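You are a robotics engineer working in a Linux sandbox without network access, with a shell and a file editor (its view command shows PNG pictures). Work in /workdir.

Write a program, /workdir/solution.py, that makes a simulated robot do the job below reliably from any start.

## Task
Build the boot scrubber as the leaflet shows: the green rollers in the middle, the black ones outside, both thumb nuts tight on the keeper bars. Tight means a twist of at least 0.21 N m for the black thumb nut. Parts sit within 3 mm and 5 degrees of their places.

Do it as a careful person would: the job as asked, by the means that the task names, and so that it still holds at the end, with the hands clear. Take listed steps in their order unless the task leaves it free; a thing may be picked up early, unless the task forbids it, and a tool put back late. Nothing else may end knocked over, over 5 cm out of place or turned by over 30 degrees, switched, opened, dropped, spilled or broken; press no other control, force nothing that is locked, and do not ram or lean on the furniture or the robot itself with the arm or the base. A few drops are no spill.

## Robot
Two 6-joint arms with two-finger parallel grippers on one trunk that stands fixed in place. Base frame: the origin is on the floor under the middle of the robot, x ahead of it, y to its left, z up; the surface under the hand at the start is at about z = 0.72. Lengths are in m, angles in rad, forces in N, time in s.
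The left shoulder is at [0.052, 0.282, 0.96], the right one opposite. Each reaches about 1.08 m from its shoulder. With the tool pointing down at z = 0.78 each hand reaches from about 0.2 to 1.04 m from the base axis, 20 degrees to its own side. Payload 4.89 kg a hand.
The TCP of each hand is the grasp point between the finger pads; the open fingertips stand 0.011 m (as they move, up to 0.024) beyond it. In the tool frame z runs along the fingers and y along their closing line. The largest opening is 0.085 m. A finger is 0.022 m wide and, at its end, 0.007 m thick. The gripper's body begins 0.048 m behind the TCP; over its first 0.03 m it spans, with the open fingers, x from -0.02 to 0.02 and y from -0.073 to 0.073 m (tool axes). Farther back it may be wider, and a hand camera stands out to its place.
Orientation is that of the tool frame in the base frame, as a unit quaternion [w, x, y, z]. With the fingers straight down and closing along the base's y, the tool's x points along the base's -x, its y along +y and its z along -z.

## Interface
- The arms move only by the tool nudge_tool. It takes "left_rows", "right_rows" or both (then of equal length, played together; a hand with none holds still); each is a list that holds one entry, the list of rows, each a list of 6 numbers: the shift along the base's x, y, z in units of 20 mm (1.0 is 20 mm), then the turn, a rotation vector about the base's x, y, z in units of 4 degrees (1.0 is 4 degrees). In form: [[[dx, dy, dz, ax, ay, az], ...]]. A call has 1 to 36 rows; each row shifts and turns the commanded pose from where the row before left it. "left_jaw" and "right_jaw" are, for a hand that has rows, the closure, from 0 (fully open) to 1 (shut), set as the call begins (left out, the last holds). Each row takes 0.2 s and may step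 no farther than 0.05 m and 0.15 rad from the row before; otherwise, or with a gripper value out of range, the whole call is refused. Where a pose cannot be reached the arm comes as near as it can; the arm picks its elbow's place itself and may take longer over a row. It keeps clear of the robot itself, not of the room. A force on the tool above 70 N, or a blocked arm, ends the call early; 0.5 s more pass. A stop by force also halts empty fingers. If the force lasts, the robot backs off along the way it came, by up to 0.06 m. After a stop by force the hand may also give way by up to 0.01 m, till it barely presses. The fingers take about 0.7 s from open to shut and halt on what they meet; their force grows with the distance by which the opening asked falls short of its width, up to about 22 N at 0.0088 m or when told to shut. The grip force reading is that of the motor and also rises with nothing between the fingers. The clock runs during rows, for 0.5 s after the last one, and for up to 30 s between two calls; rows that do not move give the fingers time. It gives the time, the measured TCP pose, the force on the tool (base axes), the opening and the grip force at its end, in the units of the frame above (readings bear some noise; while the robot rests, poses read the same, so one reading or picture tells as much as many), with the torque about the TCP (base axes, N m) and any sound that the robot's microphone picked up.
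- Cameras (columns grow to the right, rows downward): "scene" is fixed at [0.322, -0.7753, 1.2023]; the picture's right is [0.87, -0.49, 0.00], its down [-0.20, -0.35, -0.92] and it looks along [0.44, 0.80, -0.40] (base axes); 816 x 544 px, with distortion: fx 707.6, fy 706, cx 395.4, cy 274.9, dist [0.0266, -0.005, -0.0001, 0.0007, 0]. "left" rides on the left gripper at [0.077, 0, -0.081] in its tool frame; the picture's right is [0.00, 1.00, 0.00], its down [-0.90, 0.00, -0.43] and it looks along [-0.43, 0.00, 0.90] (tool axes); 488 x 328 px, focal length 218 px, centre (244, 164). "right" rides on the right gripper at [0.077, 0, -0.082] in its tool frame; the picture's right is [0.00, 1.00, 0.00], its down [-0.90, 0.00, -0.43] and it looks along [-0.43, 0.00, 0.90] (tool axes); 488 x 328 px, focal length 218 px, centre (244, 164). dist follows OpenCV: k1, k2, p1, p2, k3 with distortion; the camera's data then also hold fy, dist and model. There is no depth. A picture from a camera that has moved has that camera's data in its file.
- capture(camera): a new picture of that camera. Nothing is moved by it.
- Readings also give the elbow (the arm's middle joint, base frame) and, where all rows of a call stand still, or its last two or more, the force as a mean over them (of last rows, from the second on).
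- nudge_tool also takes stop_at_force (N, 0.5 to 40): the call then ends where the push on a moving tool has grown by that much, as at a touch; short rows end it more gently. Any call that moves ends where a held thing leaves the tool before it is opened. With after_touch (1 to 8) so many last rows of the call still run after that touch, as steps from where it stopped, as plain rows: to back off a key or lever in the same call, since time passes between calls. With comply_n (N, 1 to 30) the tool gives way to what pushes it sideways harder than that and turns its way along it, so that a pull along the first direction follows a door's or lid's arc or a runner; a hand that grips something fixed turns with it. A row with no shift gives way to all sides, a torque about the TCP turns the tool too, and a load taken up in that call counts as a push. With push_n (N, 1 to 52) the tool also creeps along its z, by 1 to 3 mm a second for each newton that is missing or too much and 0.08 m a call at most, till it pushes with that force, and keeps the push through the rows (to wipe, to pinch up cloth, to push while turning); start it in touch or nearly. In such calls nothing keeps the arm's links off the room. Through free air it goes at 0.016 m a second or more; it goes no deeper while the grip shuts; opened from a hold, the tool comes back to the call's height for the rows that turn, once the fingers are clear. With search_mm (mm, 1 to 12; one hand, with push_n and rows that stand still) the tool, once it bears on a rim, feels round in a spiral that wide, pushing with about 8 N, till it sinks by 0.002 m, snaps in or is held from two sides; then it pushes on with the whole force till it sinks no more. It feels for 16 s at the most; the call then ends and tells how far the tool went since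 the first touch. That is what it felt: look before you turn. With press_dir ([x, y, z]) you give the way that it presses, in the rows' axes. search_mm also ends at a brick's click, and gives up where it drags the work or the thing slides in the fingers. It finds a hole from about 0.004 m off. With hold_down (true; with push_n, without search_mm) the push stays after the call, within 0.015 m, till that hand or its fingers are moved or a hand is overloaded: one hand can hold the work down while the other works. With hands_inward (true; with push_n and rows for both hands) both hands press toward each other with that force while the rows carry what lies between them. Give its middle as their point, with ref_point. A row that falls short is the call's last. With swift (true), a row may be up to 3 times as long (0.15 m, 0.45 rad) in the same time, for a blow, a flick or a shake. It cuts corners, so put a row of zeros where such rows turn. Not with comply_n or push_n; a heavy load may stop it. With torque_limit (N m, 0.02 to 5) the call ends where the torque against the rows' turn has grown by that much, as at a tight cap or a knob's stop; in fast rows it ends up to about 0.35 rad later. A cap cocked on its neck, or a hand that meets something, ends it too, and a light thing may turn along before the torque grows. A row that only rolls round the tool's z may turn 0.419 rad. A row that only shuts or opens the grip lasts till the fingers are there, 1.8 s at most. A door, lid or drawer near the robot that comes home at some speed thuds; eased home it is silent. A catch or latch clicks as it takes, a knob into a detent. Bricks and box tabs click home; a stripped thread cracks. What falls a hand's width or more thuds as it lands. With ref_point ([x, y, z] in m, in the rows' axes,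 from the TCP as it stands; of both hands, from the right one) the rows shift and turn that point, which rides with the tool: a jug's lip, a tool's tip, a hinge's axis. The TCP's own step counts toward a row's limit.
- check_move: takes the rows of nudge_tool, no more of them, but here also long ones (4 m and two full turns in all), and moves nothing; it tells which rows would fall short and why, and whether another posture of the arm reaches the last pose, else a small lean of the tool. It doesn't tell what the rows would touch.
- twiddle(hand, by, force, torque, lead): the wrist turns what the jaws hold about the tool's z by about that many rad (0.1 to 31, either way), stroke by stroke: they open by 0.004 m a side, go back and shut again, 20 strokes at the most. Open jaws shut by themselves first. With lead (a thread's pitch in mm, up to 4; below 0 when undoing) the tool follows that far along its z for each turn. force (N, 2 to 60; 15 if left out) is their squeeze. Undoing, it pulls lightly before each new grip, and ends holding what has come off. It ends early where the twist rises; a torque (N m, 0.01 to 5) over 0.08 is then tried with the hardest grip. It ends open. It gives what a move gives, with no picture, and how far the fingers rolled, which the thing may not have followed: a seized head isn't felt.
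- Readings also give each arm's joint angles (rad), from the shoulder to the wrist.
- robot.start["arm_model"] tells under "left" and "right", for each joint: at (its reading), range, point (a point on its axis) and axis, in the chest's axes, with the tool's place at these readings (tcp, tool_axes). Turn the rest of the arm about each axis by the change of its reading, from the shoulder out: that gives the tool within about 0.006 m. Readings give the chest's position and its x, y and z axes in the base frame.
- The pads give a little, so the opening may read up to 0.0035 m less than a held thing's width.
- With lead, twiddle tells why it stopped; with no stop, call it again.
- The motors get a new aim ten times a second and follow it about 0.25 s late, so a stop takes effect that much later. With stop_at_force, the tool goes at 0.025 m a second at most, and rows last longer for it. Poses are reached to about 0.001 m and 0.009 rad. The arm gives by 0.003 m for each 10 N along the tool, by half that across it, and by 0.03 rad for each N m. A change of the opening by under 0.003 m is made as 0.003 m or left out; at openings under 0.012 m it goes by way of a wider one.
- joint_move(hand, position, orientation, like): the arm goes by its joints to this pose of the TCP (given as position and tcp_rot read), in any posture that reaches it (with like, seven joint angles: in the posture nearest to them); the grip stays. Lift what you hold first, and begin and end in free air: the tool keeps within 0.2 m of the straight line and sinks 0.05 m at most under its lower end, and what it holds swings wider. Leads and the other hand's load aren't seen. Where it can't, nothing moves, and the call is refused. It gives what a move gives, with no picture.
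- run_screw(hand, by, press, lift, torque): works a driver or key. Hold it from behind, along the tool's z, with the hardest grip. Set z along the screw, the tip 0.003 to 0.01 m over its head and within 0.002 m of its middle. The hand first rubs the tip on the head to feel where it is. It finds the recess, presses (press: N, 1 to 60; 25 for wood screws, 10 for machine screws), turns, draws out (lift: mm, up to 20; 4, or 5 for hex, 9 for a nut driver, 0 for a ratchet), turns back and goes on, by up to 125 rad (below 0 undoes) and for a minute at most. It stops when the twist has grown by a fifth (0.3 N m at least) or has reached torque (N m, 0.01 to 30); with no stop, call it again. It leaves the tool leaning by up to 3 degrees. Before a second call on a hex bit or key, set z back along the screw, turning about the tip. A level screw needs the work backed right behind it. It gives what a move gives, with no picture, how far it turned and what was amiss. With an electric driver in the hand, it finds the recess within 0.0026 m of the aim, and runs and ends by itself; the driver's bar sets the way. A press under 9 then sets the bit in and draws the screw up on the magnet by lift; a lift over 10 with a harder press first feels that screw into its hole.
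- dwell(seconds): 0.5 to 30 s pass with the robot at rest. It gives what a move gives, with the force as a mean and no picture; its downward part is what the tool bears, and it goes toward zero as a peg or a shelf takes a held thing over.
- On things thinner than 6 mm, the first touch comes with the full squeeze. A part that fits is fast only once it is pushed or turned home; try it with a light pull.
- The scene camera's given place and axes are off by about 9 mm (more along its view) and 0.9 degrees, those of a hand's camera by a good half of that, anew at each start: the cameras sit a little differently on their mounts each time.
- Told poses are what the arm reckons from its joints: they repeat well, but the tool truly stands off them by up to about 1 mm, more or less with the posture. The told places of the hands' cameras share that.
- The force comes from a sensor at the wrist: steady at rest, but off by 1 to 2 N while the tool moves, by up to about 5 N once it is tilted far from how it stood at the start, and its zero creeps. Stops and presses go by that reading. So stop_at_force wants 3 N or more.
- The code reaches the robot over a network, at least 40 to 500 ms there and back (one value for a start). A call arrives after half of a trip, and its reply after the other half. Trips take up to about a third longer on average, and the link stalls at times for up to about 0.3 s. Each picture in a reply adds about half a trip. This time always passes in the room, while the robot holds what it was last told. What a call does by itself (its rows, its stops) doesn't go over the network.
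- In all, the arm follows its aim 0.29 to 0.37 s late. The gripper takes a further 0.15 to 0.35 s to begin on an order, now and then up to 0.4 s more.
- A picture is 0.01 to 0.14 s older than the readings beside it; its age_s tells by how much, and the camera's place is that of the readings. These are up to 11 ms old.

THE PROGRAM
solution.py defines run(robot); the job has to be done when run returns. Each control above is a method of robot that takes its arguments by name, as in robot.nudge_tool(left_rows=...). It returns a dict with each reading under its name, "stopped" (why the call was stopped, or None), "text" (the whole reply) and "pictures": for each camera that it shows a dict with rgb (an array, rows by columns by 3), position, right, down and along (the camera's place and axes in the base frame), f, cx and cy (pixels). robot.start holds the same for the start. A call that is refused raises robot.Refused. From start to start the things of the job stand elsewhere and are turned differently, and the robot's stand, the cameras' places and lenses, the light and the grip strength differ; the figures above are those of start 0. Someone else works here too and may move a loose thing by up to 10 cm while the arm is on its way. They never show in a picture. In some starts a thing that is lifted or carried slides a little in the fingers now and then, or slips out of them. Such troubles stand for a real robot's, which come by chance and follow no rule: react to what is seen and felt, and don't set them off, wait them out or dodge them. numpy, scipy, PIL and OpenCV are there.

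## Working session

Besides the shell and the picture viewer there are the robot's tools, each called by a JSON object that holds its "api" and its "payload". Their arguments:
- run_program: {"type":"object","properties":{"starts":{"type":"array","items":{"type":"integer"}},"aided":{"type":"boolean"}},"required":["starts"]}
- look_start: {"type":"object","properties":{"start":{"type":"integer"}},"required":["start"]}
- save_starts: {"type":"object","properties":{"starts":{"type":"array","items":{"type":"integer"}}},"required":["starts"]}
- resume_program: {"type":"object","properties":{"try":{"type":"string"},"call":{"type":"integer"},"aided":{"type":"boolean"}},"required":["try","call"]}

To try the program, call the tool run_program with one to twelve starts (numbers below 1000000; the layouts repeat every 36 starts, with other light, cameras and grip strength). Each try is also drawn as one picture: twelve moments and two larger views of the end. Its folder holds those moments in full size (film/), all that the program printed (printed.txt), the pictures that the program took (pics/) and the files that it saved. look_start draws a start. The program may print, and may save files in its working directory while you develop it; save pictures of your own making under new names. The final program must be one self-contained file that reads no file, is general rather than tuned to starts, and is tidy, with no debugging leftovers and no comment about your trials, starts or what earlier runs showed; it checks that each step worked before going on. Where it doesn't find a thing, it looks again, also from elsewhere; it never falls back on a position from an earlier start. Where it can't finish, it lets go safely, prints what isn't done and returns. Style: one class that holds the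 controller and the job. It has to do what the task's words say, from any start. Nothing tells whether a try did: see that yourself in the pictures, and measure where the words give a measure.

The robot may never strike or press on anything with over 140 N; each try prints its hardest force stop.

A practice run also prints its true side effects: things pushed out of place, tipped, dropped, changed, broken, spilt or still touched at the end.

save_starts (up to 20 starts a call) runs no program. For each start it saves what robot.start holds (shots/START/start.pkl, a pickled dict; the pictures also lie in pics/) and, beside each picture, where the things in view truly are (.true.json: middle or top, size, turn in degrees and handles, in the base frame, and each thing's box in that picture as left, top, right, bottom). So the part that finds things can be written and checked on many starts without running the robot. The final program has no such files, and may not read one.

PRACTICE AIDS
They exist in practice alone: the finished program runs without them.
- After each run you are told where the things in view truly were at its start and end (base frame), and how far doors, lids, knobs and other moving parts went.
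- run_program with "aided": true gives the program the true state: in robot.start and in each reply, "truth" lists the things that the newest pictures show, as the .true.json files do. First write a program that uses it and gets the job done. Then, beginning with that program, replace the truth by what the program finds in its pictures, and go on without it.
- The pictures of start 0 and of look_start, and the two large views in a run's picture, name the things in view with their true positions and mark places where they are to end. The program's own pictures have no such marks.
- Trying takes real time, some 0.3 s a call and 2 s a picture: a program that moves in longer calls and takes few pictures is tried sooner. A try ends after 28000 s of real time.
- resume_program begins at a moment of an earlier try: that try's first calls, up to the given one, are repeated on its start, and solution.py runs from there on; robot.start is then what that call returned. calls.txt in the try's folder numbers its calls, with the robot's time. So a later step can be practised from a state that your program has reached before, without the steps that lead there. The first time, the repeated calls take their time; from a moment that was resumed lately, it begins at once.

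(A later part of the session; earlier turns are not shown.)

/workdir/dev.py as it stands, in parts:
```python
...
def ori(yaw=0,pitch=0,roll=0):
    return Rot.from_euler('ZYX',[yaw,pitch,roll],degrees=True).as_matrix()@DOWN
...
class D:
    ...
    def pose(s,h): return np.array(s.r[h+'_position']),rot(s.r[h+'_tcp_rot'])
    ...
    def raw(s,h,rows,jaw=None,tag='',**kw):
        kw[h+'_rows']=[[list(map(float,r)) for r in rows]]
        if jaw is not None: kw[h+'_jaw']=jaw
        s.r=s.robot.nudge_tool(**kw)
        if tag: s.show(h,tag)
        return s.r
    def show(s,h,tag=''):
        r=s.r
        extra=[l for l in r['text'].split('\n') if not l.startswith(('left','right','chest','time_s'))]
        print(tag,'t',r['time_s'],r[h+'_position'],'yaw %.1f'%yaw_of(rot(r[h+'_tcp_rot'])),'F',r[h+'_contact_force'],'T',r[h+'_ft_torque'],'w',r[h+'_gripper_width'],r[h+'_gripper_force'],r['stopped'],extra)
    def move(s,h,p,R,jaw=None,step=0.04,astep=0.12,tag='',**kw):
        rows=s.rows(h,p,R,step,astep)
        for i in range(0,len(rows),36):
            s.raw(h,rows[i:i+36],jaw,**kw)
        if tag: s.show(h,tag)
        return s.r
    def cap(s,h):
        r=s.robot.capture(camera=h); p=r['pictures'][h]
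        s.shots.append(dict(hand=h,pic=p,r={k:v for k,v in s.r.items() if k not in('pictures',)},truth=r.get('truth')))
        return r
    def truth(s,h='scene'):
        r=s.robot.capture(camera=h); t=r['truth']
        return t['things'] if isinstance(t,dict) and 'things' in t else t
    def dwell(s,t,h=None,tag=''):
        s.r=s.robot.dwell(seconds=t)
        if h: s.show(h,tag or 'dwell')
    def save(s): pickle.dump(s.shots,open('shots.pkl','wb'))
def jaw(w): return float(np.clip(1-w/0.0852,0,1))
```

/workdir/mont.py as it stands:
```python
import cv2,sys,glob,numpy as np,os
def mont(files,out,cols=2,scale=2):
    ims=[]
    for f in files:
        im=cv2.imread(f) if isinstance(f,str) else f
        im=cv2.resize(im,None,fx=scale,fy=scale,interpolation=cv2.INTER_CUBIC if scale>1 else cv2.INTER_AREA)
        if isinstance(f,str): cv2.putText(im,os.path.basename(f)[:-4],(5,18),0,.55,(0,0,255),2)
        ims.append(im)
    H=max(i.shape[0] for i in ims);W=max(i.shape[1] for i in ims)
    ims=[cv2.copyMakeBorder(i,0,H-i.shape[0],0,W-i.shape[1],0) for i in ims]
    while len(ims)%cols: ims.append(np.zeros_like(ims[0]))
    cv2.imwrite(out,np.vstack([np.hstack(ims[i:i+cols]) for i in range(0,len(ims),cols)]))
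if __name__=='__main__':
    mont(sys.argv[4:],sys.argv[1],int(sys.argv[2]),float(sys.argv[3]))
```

View /workdir/view/a.png

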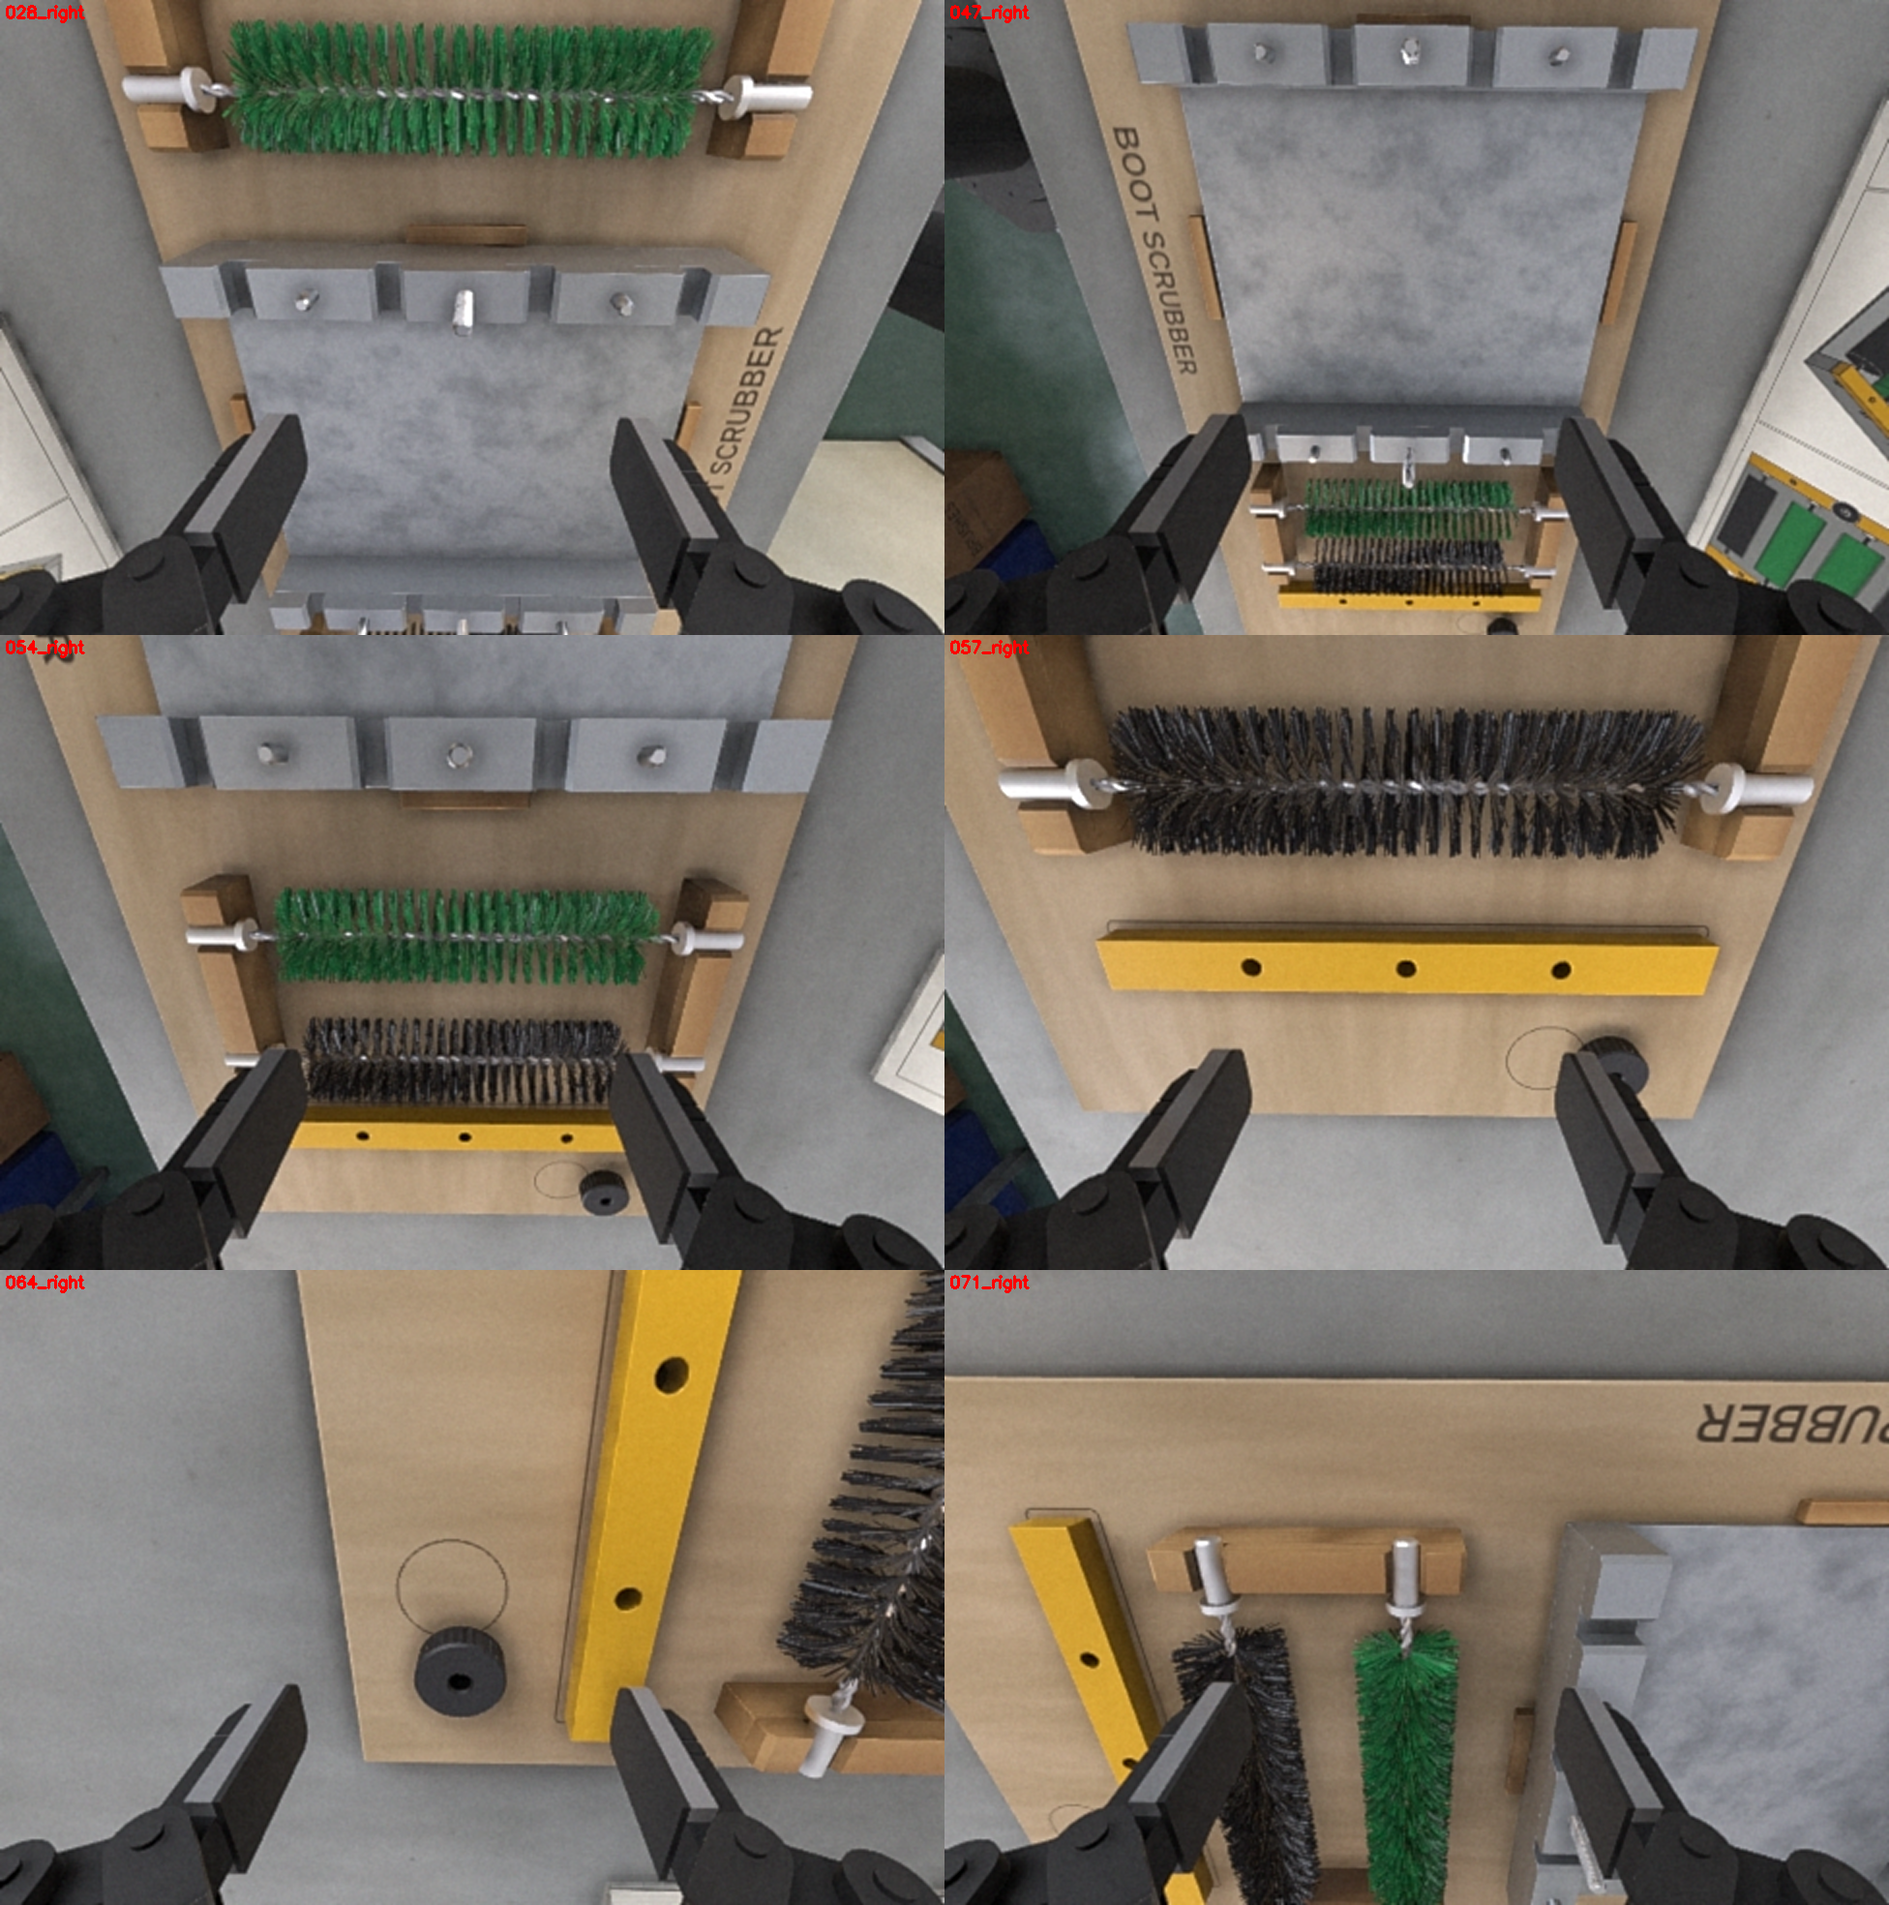

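```bash
cd /workdir; cat > ba.py <<'EOF'
from dev import *
import cv2
from scipy.optimize import least_squares
def campose(p):
    C=np.array([p['right'],p['down'],p['along']]).T
    return Rot.from_matrix(C).as_matrix(),np.array(p['position'])
def corrected(p,x):
    C,t=campose(p)
    return C@Rot.from_rotvec(x[:3]).as_matrix(), t+C@x[3:6]
def rays(p,x,uv):
    C,t=corrected(p,x)
    d=np.c_[(uv[:,0]-p['cx']+.5)/p['f'],(uv[:,1]-p['cy']+.5)/p['f'],np.ones(len(uv))]
    return t,d@C.T
def project(p,x,P):
    C,t=corrected(p,x); q=(P-t)@C
    return np.stack([q[...,0]/q[...,2]*p['f']+p['cx']-.5,q[...,1]/q[...,2]*p['f']+p['cy']-.5],-1),q[...,2]
def ortho(p,x,c,z,size,res,flags=cv2.INTER_CUBIC):
    n0,n1=int(size[0]/res),int(size[1]/res)
    X,Y=np.meshgrid(c[0]-(np.arange(n0)-n0/2+.5)*res,c[1]-(np.arange(n1)-n1/2+.5)*res,indexing='ij')
    uv,d=project(p,x,np.stack([X,Y,np.full_like(X,z)],-1)); uv[d<0.01]=-10
    return cv2.remap(p['rgb'],uv[...,0].astype('f4'),uv[...,1].astype('f4'),flags),X,Y
def calibrate(P,c,z=0.735):
    sift=cv2.SIFT_create(contrastThreshold=0.01); F=[]
    for p in P:
        im,X,Y=ortho(p,np.zeros(6),c,z,(0.4,0.9),0.0005)
        k,ds=sift.detectAndCompute(cv2.cvtColor(im,cv2.COLOR_RGB2GRAY),None)
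        xy=np.array([a.pt for a in k]); W=np.c_[X[0,0]-xy[:,1]*.0005,Y[0,0]-xy[:,0]*.0005,np.full(len(xy),z)]
        uv,_=project(p,np.zeros(6),W); ok=(uv[:,1]<205)&(uv.min(1)>4)&(uv[:,0]<484)
        F.append((uv[ok],ds[ok],W[ok]))
    M=[]
    for i in range(len(P)):
        for j in range(i):
            m=cv2.BFMatcher().knnMatch(F[i][1],F[j][1],k=2)
            g=np.array([(a.queryIdx,a.trainIdx) for a,b in m if a.distance<.7*b.distance and np.linalg.norm(F[i][2][a.queryIdx]-F[j][2][a.trainIdx])<.03])
            if len(g)>5: M.append((i,j,F[i][0][g[:,0]],F[j][0][g[:,1]]))
    def res(x):
        out=[]
        for i,j,a,b in M:
            t1,d1=rays(P[i],x,a); t2,d2=rays(P[j],x,b)
            n=np.cross(d1,d2); out.append(n@(t1-t2)/np.maximum(np.linalg.norm(n,axis=1),.05)*1000)
        return np.concatenate(out)
    r=least_squares(res,np.zeros(6),loss='cauchy',f_scale=.3,x_scale=.005)
    print(len(r.fun),np.median(abs(res(np.zeros(6)))),np.median(abs(r.fun)),np.degrees(r.x[:3]),r.x[3:]*1000)
    return r.x
if __name__=='__main__':
    S=pickle.load(open('runs/004_start0/shots.pkl','rb')); P=[s['pic'] for s in S[:16]]
    x=calibrate(P,(0.773,-0.06)); np.save('x0.npy',x)
    calibrate(P[:8],(0.773,-0.06)); calibrate(P[8:],(0.773,-0.06))
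EOF
time python3 ba.py
```

```text
1867 2.8721469793453402 0.2190456436497283 [-0.0507 -0.1359 -0.5862] [ 3.6816 -4.3247  0.5542]
980 1.7443528283956518 0.2411174809909868 [-0.0191 -0.0451 -0.5431] [ 3.3094 -4.3302  0.6765]
129 3.3516992549067455 0.13176880136215394 [-0.1064 -0.2682 -0.7035] [ 4.4306 -4.4259  2.1102]
real	0m12.967s
user	0m19.765s
sys	0m0.745s
```

```bash
cd /workdir; cat > meas.py <<'EOF'
from ba import *
from mont import mont
S=pickle.load(open('runs/004_start0/shots.pkl','rb')); P=[s['pic'] for s in S]; x=np.load('x0.npy')
def grid(i,c,z,size,res=0.00025,o=(0.773,-0.06),step=.01):
    im,X,Y=ortho(P[i],x,c,z,size,res); im=np.ascontiguousarray(im[...,::-1])
    for v in np.arange(-.5,.5,step):
        r=int(round((X[0,0]-(o[0]+v))/res))
        if 0<=r<im.shape[0]: cv2.line(im,(0,r),(10,r),(0,0,255)); cv2.putText(im,'%d'%round(v*1000),(12,r+4),0,.35,(0,0,255))
        r2=int(round((Y[0,0]-(o[1]+v))/res))
        if 0<=r2<im.shape[1]: cv2.line(im,(r2,0),(r2,10),(0,0,255)); cv2.putText(im,'%d'%round(v*1000),(r2-10,20),0,.3,(0,0,255))
    return im
def tri(obs):
    A=np.zeros((3,3));b=np.zeros(3)
    for i,u,v in obs:
        t,d=rays(P[i],x,np.array([[u,v]])); d=d[0]/np.linalg.norm(d); M=np.eye(3)-np.outer(d,d); A+=M; b+=M@t
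    return np.linalg.solve(A,b)
if __name__=='__main__':
    # height of wall top by photo-consistency
    for name,c,size,ids,zs in [('wall',(0.773,-0.16),(0.2,0.016),[0,2,3,9,10],np.arange(.758,.772,.0005)),('floor',(0.773,-0.06),(0.15,0.1),[0,2,3,5,8],np.arange(.730,.742,.0005)),('text',(0.64,-0.06),(0.02,0.12),[8,15,0],np.arange(.726,.738,.0005)),('bar',(0.773,-0.35),(0.13,0.016),[10,11,12],np.arange(.738,.75,.0005))]:
        sc=[]
        for z in zs:
            I=[ortho(P[i],x,c,z,size,.0005)[0].mean(2) for i in ids]; I=[a-cv2.GaussianBlur(a,(0,0),6) for a in I]; I=[a/(a.std()+1e-6) for a in I]
            sc.append(np.var(I,0).mean())
        print(name,zs[np.argmin(sc)],np.min(sc))
    mont([grid(10,(0.773,-0.16),.764,(.25,.05)),grid(3,(0.773,-0.16),.764,(.25,.05)),grid(9,(0.773,-0.16),.764,(.25,.05)),grid(4,(0.773,0.04),.764,(.25,.05)),grid(8,(0.773,0.04),.764,(.25,.05)),grid(11,(0.773,-0.288),.7535,(.25,.05)),grid(3,(0.773,-0.226),.7535,(.25,.05)),grid(11,(0.773,-0.35),.744,(.25,.05))],'view/a.png',8,1)
EOF
python3 meas.py
```

```text
wall 0.7644999999999993 0.33785178313325426
floor 0.7344999999999995 0.2698831589213661
text 0.7309999999999994 0.581778971096878
bar 0.7424999999999995 0.039131095098532805
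```

View /workdir/view/a.png

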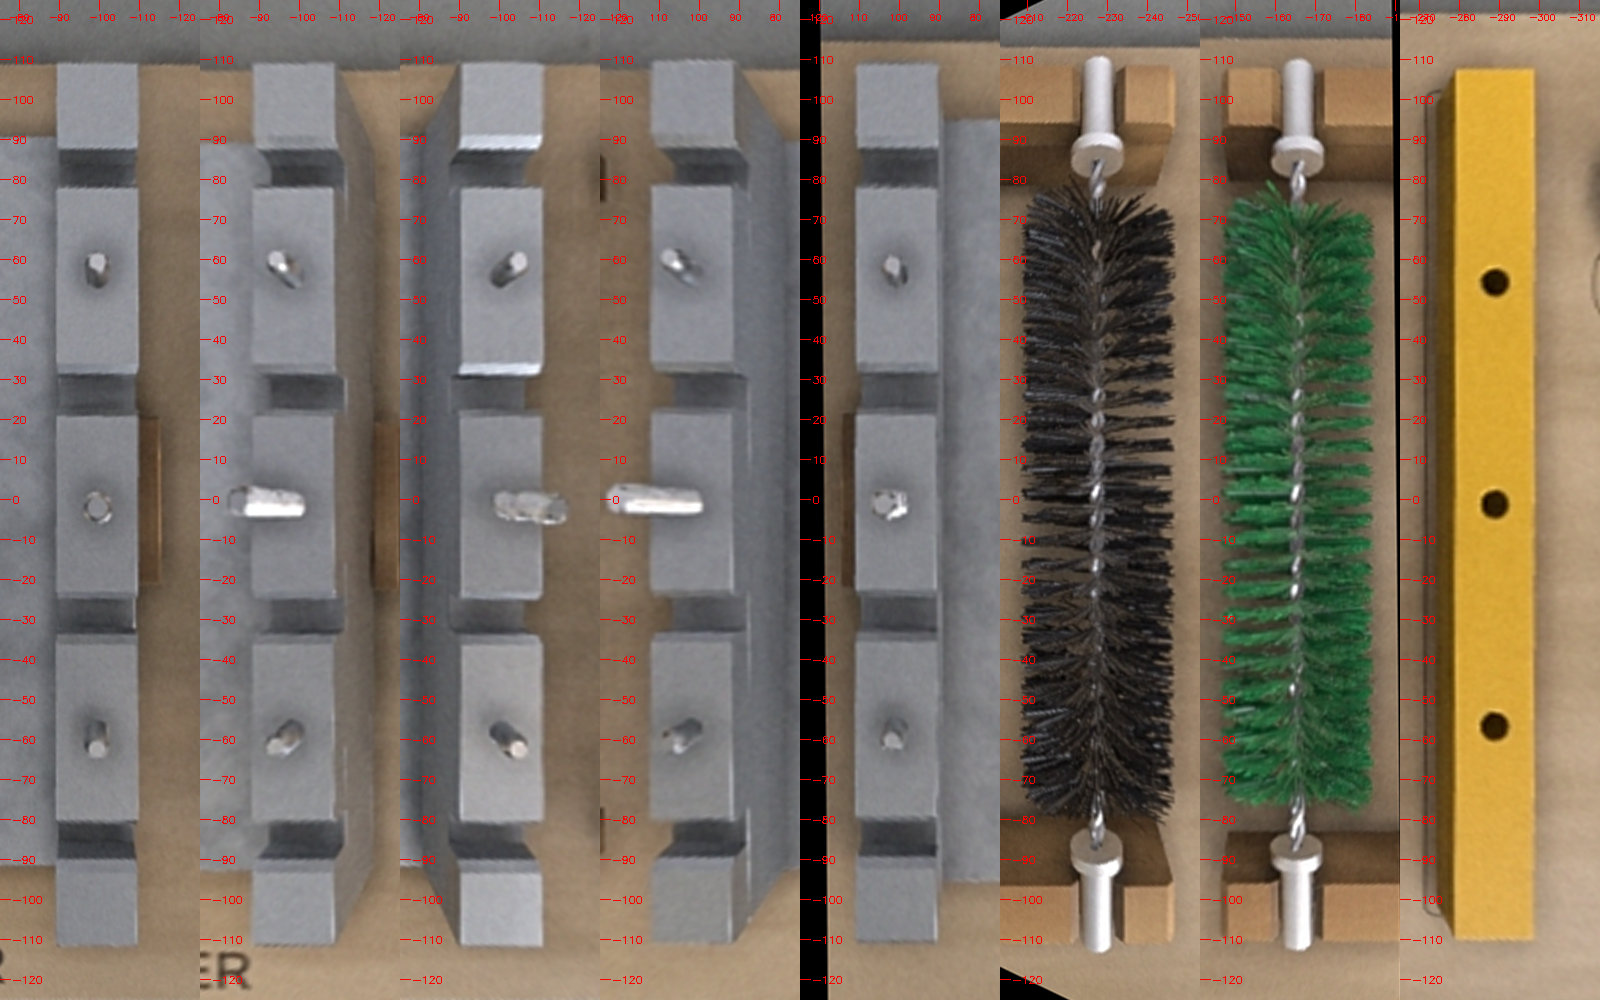

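```bash
cd /workdir; cat >> dev.py <<'EOF'
def fine(d,h,p,R,tol=0.0004,n=4):
    for i in range(n):
        p0,R0=d.pose(h)
        if np.linalg.norm(p0-p)<tol and Rot.from_matrix(R@R0.T).magnitude()<0.004: break
        d.move(h,p,R)
def tell(d,names,h='scene'):
    for t in d.truth(h):
        if any(n in t['name'] for n in names): print('   T',t['name'],t['centre'],t['yaw'],t['tilt'],{k:v for k,v in t.items() if k not in('name','centre','yaw','tilt','size','foot_top_z','box')})
EOF
cat > solution.py <<'EOF'
import sys; sys.path.insert(0,'/workdir')
from dev import *
def run(robot):
    d=D(robot); F=np.array([0.773,-0.06,0])
    for h,y,sx,yaw in [('right',-.166,.028,90),('left',.228,-.028,-90),('right',-.228,.084,90),('left',.166,-.084,-90)]:
        d.move(h,F+[0,y,.83],ori(0),jaw(.052)); d.move(h,F+[0,y,.79],ori(0)); fine(d,h,F+[0,y,.79],ori(0)); d.cap(h)
        d.move(h,F+[0,y,.765],ori(0),stop_at_force=6,tag='down')
        d.raw(h,[[0]*6]*2,jaw(.036),tag='36'); d.raw(h,[[0]*6]*2,jaw(.030),tag='30'); d.raw(h,[[0]*6]*2,1,tag='shut'); d.cap(h)
        d.move(h,F+[0,y,.84],ori(0),step=.02,tag='up'); d.cap(h)
        d.move(h,F+[sx,0,.84],ori(yaw)); d.move(h,F+[sx,0,.79],ori(yaw)); fine(d,h,F+[sx,0,.79],ori(yaw)); d.show(h,'over'); d.cap(h); tell(d,['roller'])
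        d.move(h,F+[sx,0,.76],ori(yaw),step=.004,stop_at_force=5,tag='seat'); d.cap(h)
        d.raw(h,[[0]*6]*2,jaw(.046),tag='open'); d.move(h,F+[sx,0,.84],ori(yaw),step=.02); d.cap(h); tell(d,['roller'])
        d.move(h,F+[-.05,.3*np.sign(y),.9],ori(0))
    h='right'
    d.move(h,F+[0,-.29,.80],ori(0),jaw(.045)); fine(d,h,F+[0,-.29,.80],ori(0))
    d.move(h,F+[0,-.29,.70],ori(0),step=.005,stop_at_force=4,tag='touch45')
    d.move(h,F+[0,-.29,.758],ori(0),tag='at'); d.raw(h,[[0]*6]*2,1,tag='shut'); d.cap(h)
    d.move(h,F+[0,-.29,.84],ori(0),step=.02,tag='up'); d.cap(h)
    d.move(h,F+[0,-.1,.84],ori(0)); d.move(h,F+[0,-.1,.825],ori(0)); fine(d,h,F+[0,-.1,.825],ori(0)); d.show(h,'over'); d.cap(h); tell(d,['bar'])
    d.move(h,F+[0,-.1,.785],ori(0),step=.004,stop_at_force=5,tag='seat'); d.cap(h); tell(d,['bar'])
    d.save()
EOF
```

```text
(no output)
```

{"api": "run_program", "payload": {"starts": [0], "aided": true}}

```text
start 0: the program ran to its end; ended at 170 s after 138 calls; force stops 0; side effects: boot bar1 is still touched; picture: runs/005_start0/film.png
truly, at the start (base frame, m): black brush roller middle [0.773, 0.106, 0.754], turned 0.0 degrees; green brush roller middle [0.773, 0.168, 0.754], turned 0.0 degrees; green brush roller middle [0.773, -0.226, 0.754], turned 0.0 degrees; black brush roller middle [0.773, -0.288, 0.754], turned 0.0 degrees; yellow keeper bar middle [0.682, 0.239, 0.738], turned 103.0 degrees; yellow keeper bar middle [0.773, -0.35, 0.738], turned -90.0 degrees; black thumb nut middle [0.867, 0.309, 0.74], turned 6.0 degrees; black thumb nut middle [0.856, -0.397, 0.74], turned 46.0 degrees; boot scrubber frame middle [0.773, -0.06, 0.763], turned -90.0 degrees; boot scrubber kit board middle [0.763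, -0.06, 0.739], turned -90.0 degrees; blue work t-shirt middle [0.855, 0.452, 0.774], its own corners (two of the hem, then the upper outer ends) [[0.894, 0.531, 0.722], [0.853, 0.487, 0.721], [0.801, 0.536, 0.746], [0.837, 0.53, 0.721]], the middle of its top edge [0.847, 0.436, 0.813], 10% lying open
truly, at the end (base frame, m): black brush roller middle [0.689, -0.061, 0.763], turned -90.0 degrees; green brush roller middle [0.746, -0.06, 0.763], turned -90.0 degrees; green brush roller middle [0.801, -0.061, 0.763], turned 90.0 degrees; black brush roller middle [0.857, -0.061, 0.763], turned 90.0 degrees; yellow keeper bar middle [0.682, 0.239, 0.738], turned 103.0 degrees; yellow keeper bar middle [0.774, -0.16, 0.775], turned -90.0 degrees; black thumb nut middle [0.867, 0.309, 0.74], turned 6.0 degrees; black thumb nut middle [0.856, -0.397, 0.74], turned 46.0 degrees; boot scrubber frame middle [0.773, -0.06, 0.763], turned -90.0 degrees; boot scrubber kit board middle [0.763, -0.06, 0.739], turned -90.0 degrees; blue work t-shirt middle [0.855, 0.452, 0.774], its own corners (two of the hem, then the upper outer ends) [[0.894, 0.531, 0.722], [0.853, 0.487, 0.721], [0.801, 0.536, 0.746], [0.837, 0.53, 0.721]], the middle of its top edge [0.847, 0.436, 0.813], 10% lying open; boot scrubber leaflet middle [1.1, -0.115, 0.853], turned -91.0 degrees
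ller [0.689, -0.061, 0.78] -90.0 1 {}
   T green brush roller [0.746, -0.06, 0.763] -90.0 0 {}
   T green brush roller [0.801, -0.061, 0.763] 90.0 0 {}
   T black brush roller [0.857, -0.061, 0.763] 90.0 0 {}
seat t 136.9 [0.6889, -0.0607, 0.7732] yaw -89.8 F [0.2, 0.0, 0.8] T [-0.02, -0.04, 0.02] w 0.0364 19.8 stopped in row 7 (left hand): the force on the tool changed by as much as was asked; the commanded pose now lies on the row's line, as far along as the tool got ["stopped in row 7 (left hand): the force on the tool changed by as much as was asked; the commanded pose now lies on the row's line, as far along as the tool got"]
open t 138.8 [0.6888, -0.0606, 0.7733] yaw -89.8 F [-0.2, -0.3, 0.1] T [0.05, -0.04, 0.01] w 0.0464 0.1 None []
   T black brush roller [0.689, -0.061, 0.763] -90.0 0 {}
   T green brush roller [0.746, -0.06, 0.763] -90.0 0 {}
   T green brush roller [0.801, -0.061, 0.763] 90.0 0 {}
   T black brush roller [0.857, -0.061, 0.763] 90.0 0 {}
touch45 t 153.9 [0.7734, -0.3497, 0.7534] yaw -0.2 F [-0.2, 0.2, 2.2] T [0.05, -0.01, 0.01] w 0.0448 0.1 stopped in row 12 (right hand): the force on the tool changed by as much as was asked; the commanded pose now lies on the row's line, as far along as the tool got ["stopped in row 12 (right hand): the force on the tool changed by as much as was asked; the commanded pose now lies on the row's line, as far along as the tool got"]
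at t 154.9 [0.7728, -0.3509, 0.7575] yaw 0.3 F [0.2, -0.1, -0.3] T [0.02, 0.02, -0.01] w 0.0448 0.0 None []
shut t 156.8 [0.7728, -0.3509, 0.7575] yaw 0.3 F [0.8, -0.3, -0.2] T [0.06, 0.05, -0.01] w 0.02 21.9 None []
up t 158.9 [0.7724, -0.3494, 0.8402] yaw -0.2 F [0.6, -0.8, -0.7] T [0.12, 0.09, -0.01] w 0.02 22.1 None []
over t 166.3 [0.7732, -0.1603, 0.8251] yaw -0.3 F [0.0, -0.2, -0.3] T [0.03, 0.02, 0.0] w 0.02 21.7 None []
   T yellow keeper bar [0.682, 0.239, 0.738] 103.0 0 {}
   T yellow keeper bar [0.773, -0.16, 0.805] -90.0 0 {}
seat t 169.9 [0.7735, -0.16, 0.7944] yaw -0.3 F [0.8, -0.6, 1.1] T [0.09, 0.14, 0.01] w 0.02 21.7 stopped in row 11 (right hand): the force on the tool changed by as much as was asked; the commanded pose now lies on the row's line, as far along as the tool got ["stopped in row 11 (right hand): the force on the tool changed by as much as was asked; the commanded pose now lies on the row's line, as far along as the tool got"]
   T yellow keeper bar [0.682, 0.239, 0.738] 103.0 0 {}
   T yellow keeper bar [0.774, -0.16, 0.775] -90.0 0 {}
```

```bash
cd /workdir; sed -i "s/,r\['stopped'\],extra)/,(r['stopped'] or '')[:400].replace('the force on the tool changed by as much as was asked; the commanded pose now lies on the row\\\\'s line, as far along as the tool got','FORCE'),[e for e in extra if e!=r['stopped']])/" dev.py; grep -v "   T" runs/005_start0/printed.txt | cut -c1-150 | head -32; P=runs/005_start0/pics; ls $P | grep -E "(right|left).png" | tr '\n' ' '
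```

```text
down t 9.6 [0.7742, -0.2259, 0.7654] yaw -0.0 F [0.1, -0.2, 0.2] T [0.03, 0.01, 0.01] w 0.0524 0.0 None []
36 t 11.3 [0.7742, -0.2259, 0.7654] yaw -0.0 F [-0.2, -0.2, 0.7] T [0.03, -0.01, 0.01] w 0.0364 0.7 None []
30 t 12.9 [0.7742, -0.2259, 0.7655] yaw -0.0 F [0.0, -0.1, -0.2] T [0.03, -0.04, 0.0] w 0.0364 20.2 None []
shut t 14.2 [0.7742, -0.2259, 0.7655] yaw -0.0 F [0.0, -0.2, 1.3] T [0.03, 0.03, 0.0] w 0.0364 19.7 None []
up t 16.1 [0.7728, -0.2259, 0.8392] yaw -0.0 F [0.5, -1.0, 0.0] T [0.14, 0.09, -0.01] w 0.0364 19.6 None []
over t 25.7 [0.801, -0.0598, 0.7899] yaw 89.8 F [-0.1, -0.3, 0.6] T [0.04, -0.01, 0.0] w 0.0364 19.7 None []
seat t 28.3 [0.801, -0.0597, 0.7744] yaw 89.8 F [0.1, -0.3, 0.1] T [0.08, 0.0, 0.0] w 0.0364 19.5 stopped in row 7 (right hand): the force on the tool
open t 30.2 [0.8009, -0.0597, 0.7744] yaw 89.8 F [-0.1, -0.1, 0.0] T [0.01, -0.01, 0.01] w 0.0464 0.0 None []
down t 46.1 [0.7727, 0.1682, 0.765] yaw -0.1 F [0.2, -0.3, 0.4] T [0.05, 0.03, 0.0] w 0.0524 0.1 None []
36 t 47.8 [0.7727, 0.1682, 0.765] yaw -0.1 F [0.3, -0.4, 0.1] T [0.05, 0.04, 0.0] w 0.0364 0.0 None []
30 t 49.5 [0.7727, 0.1681, 0.7651] yaw -0.1 F [-0.2, 0.0, 1.6] T [0.03, 0.1, -0.03] w 0.0364 19.9 None []
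shut t 50.7 [0.7727, 0.1681, 0.7651] yaw -0.1 F [0.6, -0.4, 0.2] T [0.07, 0.05, -0.01] w 0.0364 19.4 None []
up t 52.7 [0.7728, 0.168, 0.8397] yaw 0.3 F [-0.5, 0.3, -0.1] T [-0.04, -0.06, -0.01] w 0.0364 19.4 None []
over t 62.2 [0.7449, -0.0596, 0.7898] yaw -90.4 F [0.3, 0.1, -0.1] T [0.0, 0.06, 0.0] w 0.0364 19.6 None []
seat t 64.8 [0.7456, -0.06, 0.7739] yaw -90.0 F [-0.4, 0.1, 0.8] T [0.02, -0.02, 0.0] w 0.0364 19.4 stopped in row 7 (left hand): the force on the too
open t 66.8 [0.7455, -0.06, 0.7739] yaw -90.0 F [-0.6, 0.4, 0.1] T [-0.06, -0.09, -0.01] w 0.0464 0.0 None []
down t 81.8 [0.7736, -0.2874, 0.7646] yaw -0.2 F [0.5, -0.2, 0.0] T [0.04, 0.07, 0.01] w 0.0524 0.1 None []
36 t 83.4 [0.7736, -0.2876, 0.7646] yaw -0.2 F [0.3, -1.5, 0.4] T [0.02, 0.04, 0.01] w 0.0368 0.3 None []
30 t 85.1 [0.7736, -0.2878, 0.7647] yaw -0.1 F [0.5, -0.4, 0.1] T [0.02, 0.05, 0.02] w 0.0364 20.0 None []
shut t 86.4 [0.7736, -0.2878, 0.7647] yaw -0.1 F [0.7, -0.2, 0.0] T [0.02, 0.1, 0.01] w 0.0364 20.2 None []
up t 88.4 [0.7721, -0.2883, 0.8401] yaw -0.1 F [0.4, -0.2, -0.8] T [0.03, 0.05, -0.01] w 0.0364 20.4 None []
over t 97.9 [0.8564, -0.0602, 0.7895] yaw 89.8 F [0.1, 0.4, -0.3] T [-0.04, 0.02, -0.01] w 0.0364 20.3 None []
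seat t 100.5 [0.8569, -0.0603, 0.7737] yaw 89.8 F [0.3, 0.1, 0.8] T [0.03, 0.0, 0.0] w 0.0364 20.1 stopped in row 7 (right hand): the force on the too
open t 102.8 [0.8568, -0.0603, 0.7737] yaw 89.8 F [0.1, -0.2, 0.0] T [0.03, 0.02, -0.01] w 0.0464 0.1 None []
down t 118.2 [0.7726, 0.106, 0.7642] yaw 0.0 F [-0.5, -0.3, 0.6] T [0.04, -0.07, 0.0] w 0.0524 0.1 None []
36 t 119.8 [0.7724, 0.106, 0.7641] yaw -0.0 F [0.1, 0.1, 0.5] T [0.01, 0.03, 0.0] w 0.0364 0.1 None []
30 t 121.4 [0.7724, 0.106, 0.7643] yaw -0.0 F [0.1, 0.2, 1.3] T [0.0, 0.02, 0.01] w 0.0364 18.8 None []
shut t 122.7 [0.7724, 0.106, 0.7643] yaw -0.0 F [0.1, 0.5, 0.8] T [-0.05, 0.0, 0.0] w 0.0364 19.9 None []
up t 124.7 [0.773, 0.1056, 0.8402] yaw -0.0 F [0.2, 0.4, -0.3] T [-0.05, 0.03, 0.0] w 0.0364 19.5 None []
over t 134.2 [0.6887, -0.0603, 0.7909] yaw -90.2 F [0.6, 0.1, 0.7] T [0.01, 0.1, -0.01] w 0.0364 19.9 None []
seat t 136.9 [0.6889, -0.0607, 0.7732] yaw -89.8 F [0.2, 0.0, 0.8] T [-0.02, -0.04, 0.02] w 0.0364 19.8 stopped in row 7 (left hand): the force on the
open t 138.8 [0.6888, -0.0606, 0.7733] yaw -89.8 F [-0.2, -0.3, 0.1] T [0.05, -0.04, 0.01] w 0.0464 0.1 None []
000_left.png 000_right.png 008_right.png 014_right.png 016_right.png 025_right.png 028_right.png 032_right.png 043_left.png 049_left.png 051_left.png 060_left.png 063_left.png 067_left.png 078_right.png 084_right.png 086_right.png 095_right.png 098_right.png 102_right.png 112_left.png 118_left.png 121_left.png 129_left.png 132_left.png 135_left.png 148_right.png 150_right.png 158_right.png 161_right.png 
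```

```bash
cd /workdir; P=runs/005_start0/pics; python3 mont.py view/a.png 3 1.33 $P/008_right.png $P/016_right.png $P/025_right.png $P/028_right.png $P/032_right.png $P/129_left.png $P/135_left.png $P/148_right.png $P/150_right.png $P/158_right.png $P/161_right.png
```

```text
(no output)
```

View /workdir/view/a.png

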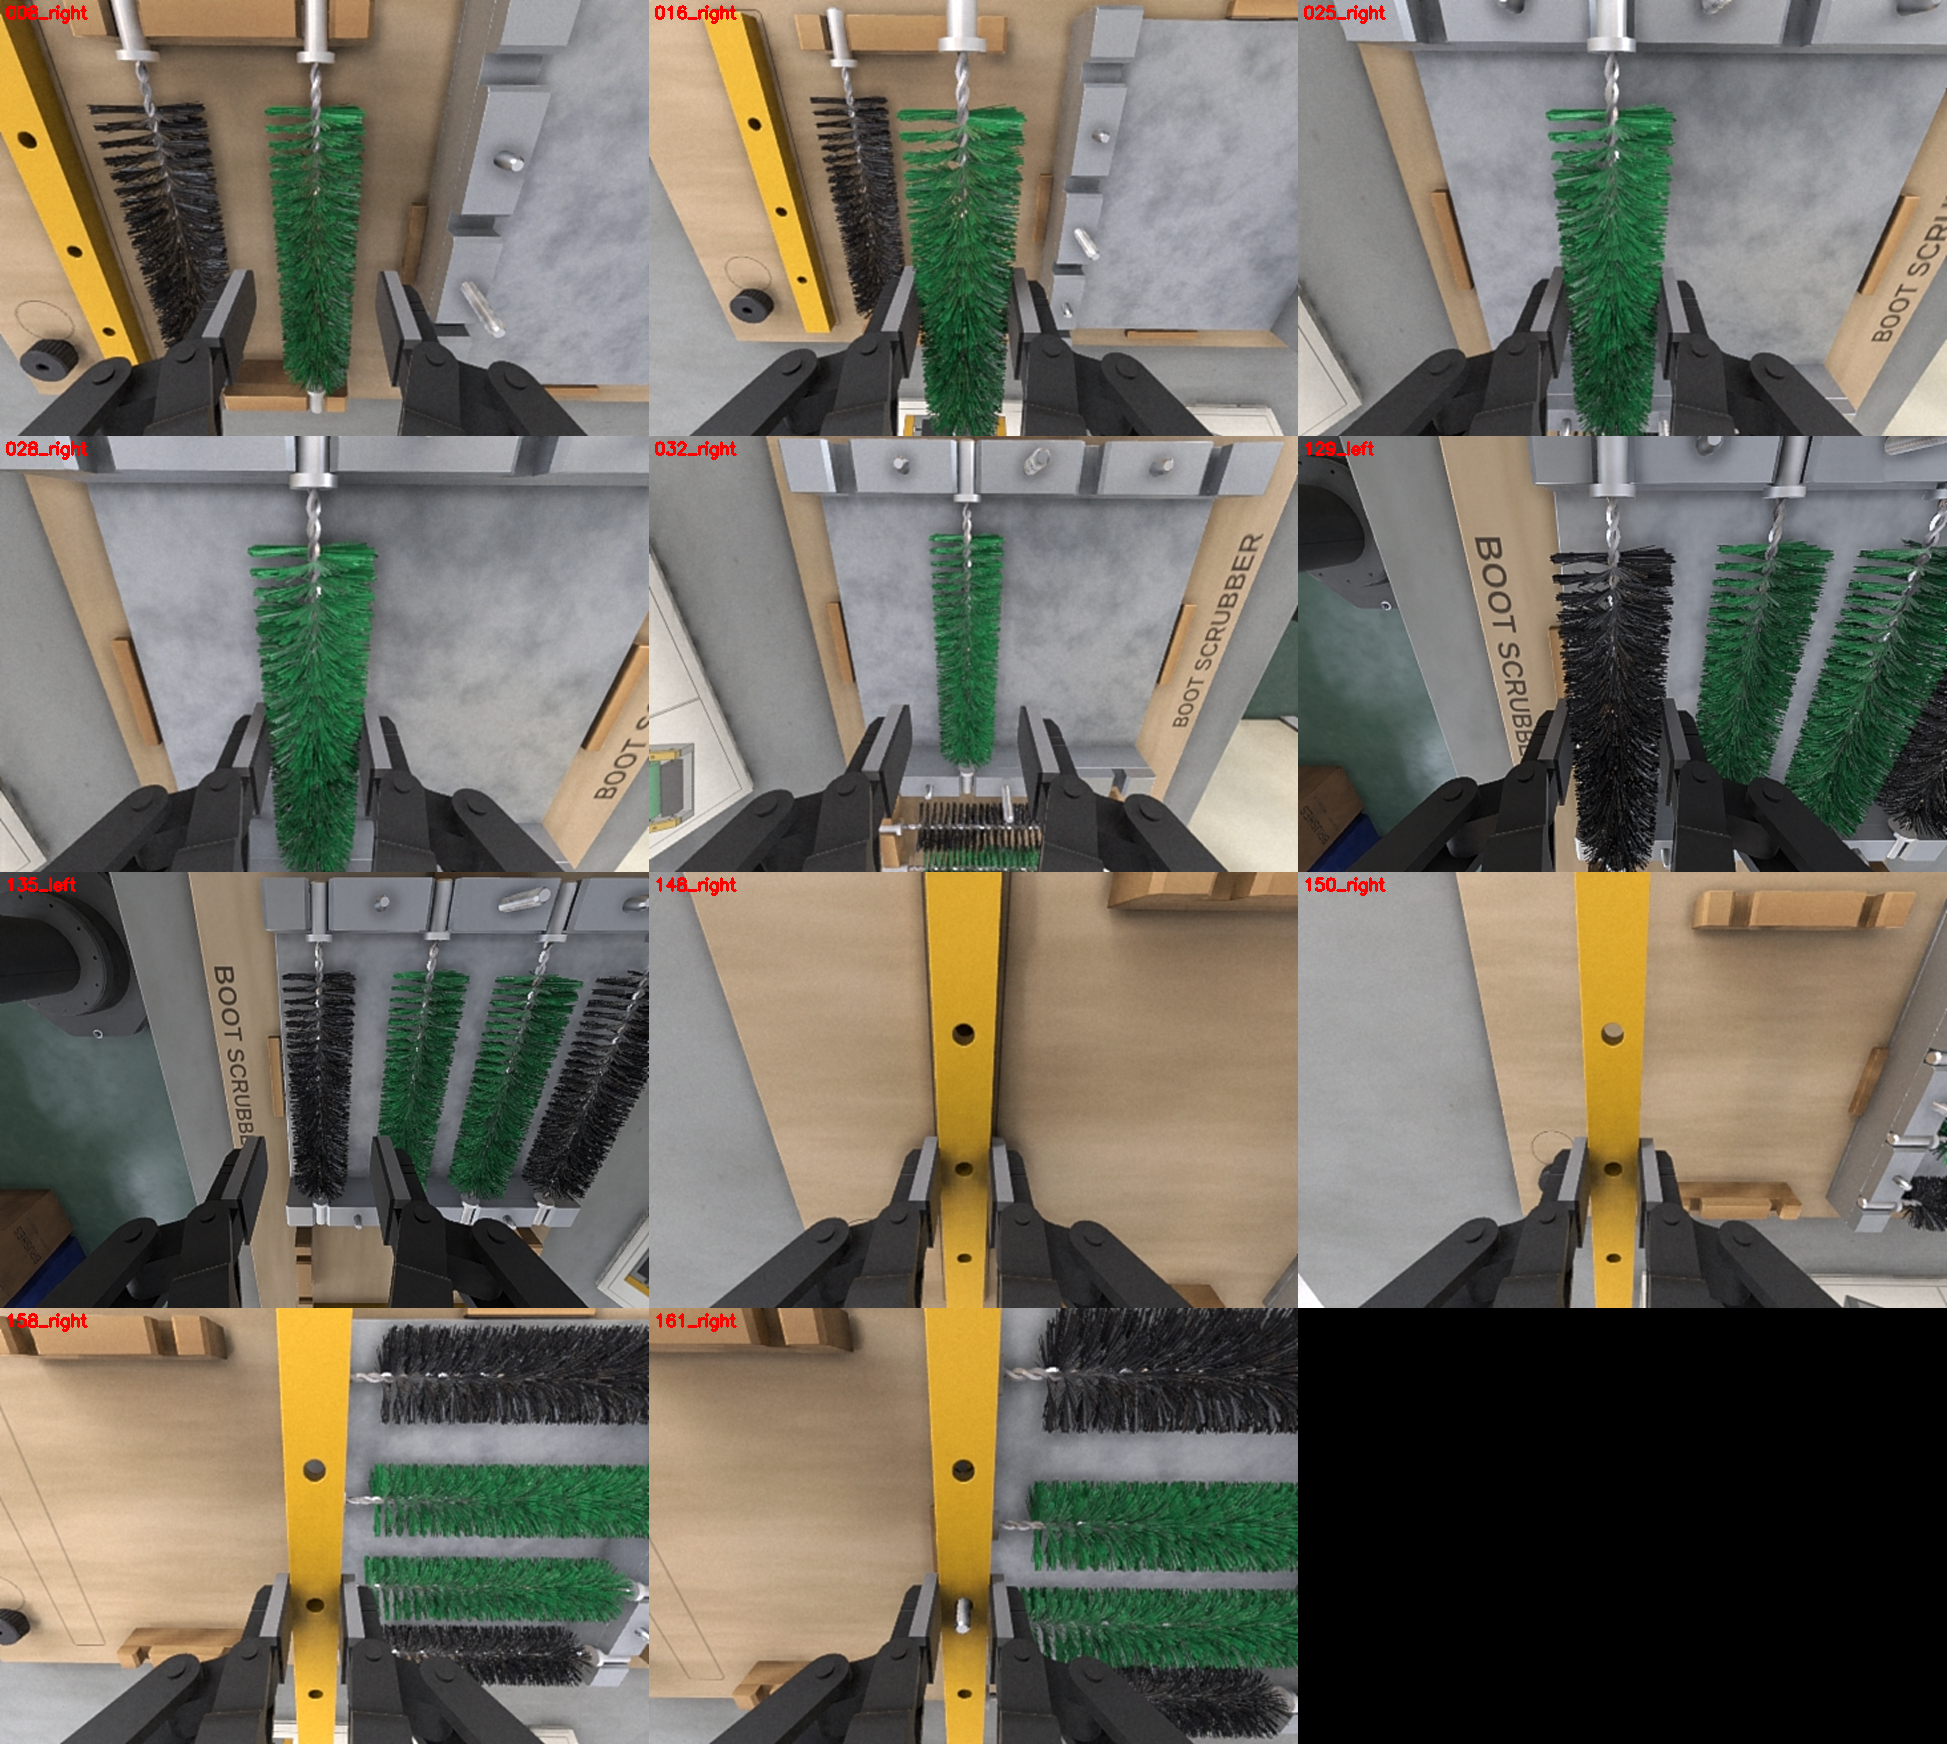

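```bash
cd /workdir; tail -4 runs/005_start0/calls.txt; cat > solution.py <<'EOF'
import sys; sys.path.insert(0,'/workdir')
from dev import *
def run(robot):
    d=D(robot); F=np.array([0.773,-0.06,0]); h='right'
    d.dwell(.5,h)
    d.raw(h,[[0]*6]*5,push_n=10,tag='push'); tell(d,['bar'])
    d.raw(h,[[0]*6]*2,jaw(.032),tag='open'); tell(d,['bar'])
    d.move(h,F+[0,-.1,.86],ori(0),step=.02); d.cap(h)
    N=np.array([.856,-.397,0])
    d.move(h,N+[0,0,.82],ori(0),jaw(.045)); d.move(h,N+[0,0,.759],ori(0),step=.02); fine(d,h,N+[0,0,.759],ori(0)); d.cap(h)
    d.raw(h,[[0]*6]*2,1,tag='shut'); d.cap(h)
    d.move(h,N+[0,0,.84],ori(0),step=.02,tag='up'); d.cap(h)
    d.move(h,F+[0,-.1,.84],ori(0)); d.move(h,F+[0,-.1,.828],ori(0)); fine(d,h,F+[0,-.1,.828],ori(0)); d.show(h,'over'); d.cap(h); tell(d,['nut'])
    d.move(h,F+[0,-.1,.80],ori(0),step=.002,stop_at_force=4,tag='touch'); d.cap(h); tell(d,['nut'])
    d.raw(h,[[0]*6]*3,push_n=5,search_mm=3,tag='search'); d.cap(h); tell(d,['nut'])
    for i in range(4):
        d.r=robot.twiddle(hand=h,by=12,force=15,lead=1.0,torque=0.3); d.show(h,'tw'); d.cap(h); tell(d,['nut'])
        print(d.r.keys())
    d.save()
EOF
```

```text
135 166.8 s capture
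136 169.9 s nudge_tool
137 170.0 s capture
138 170.3 s capture
```

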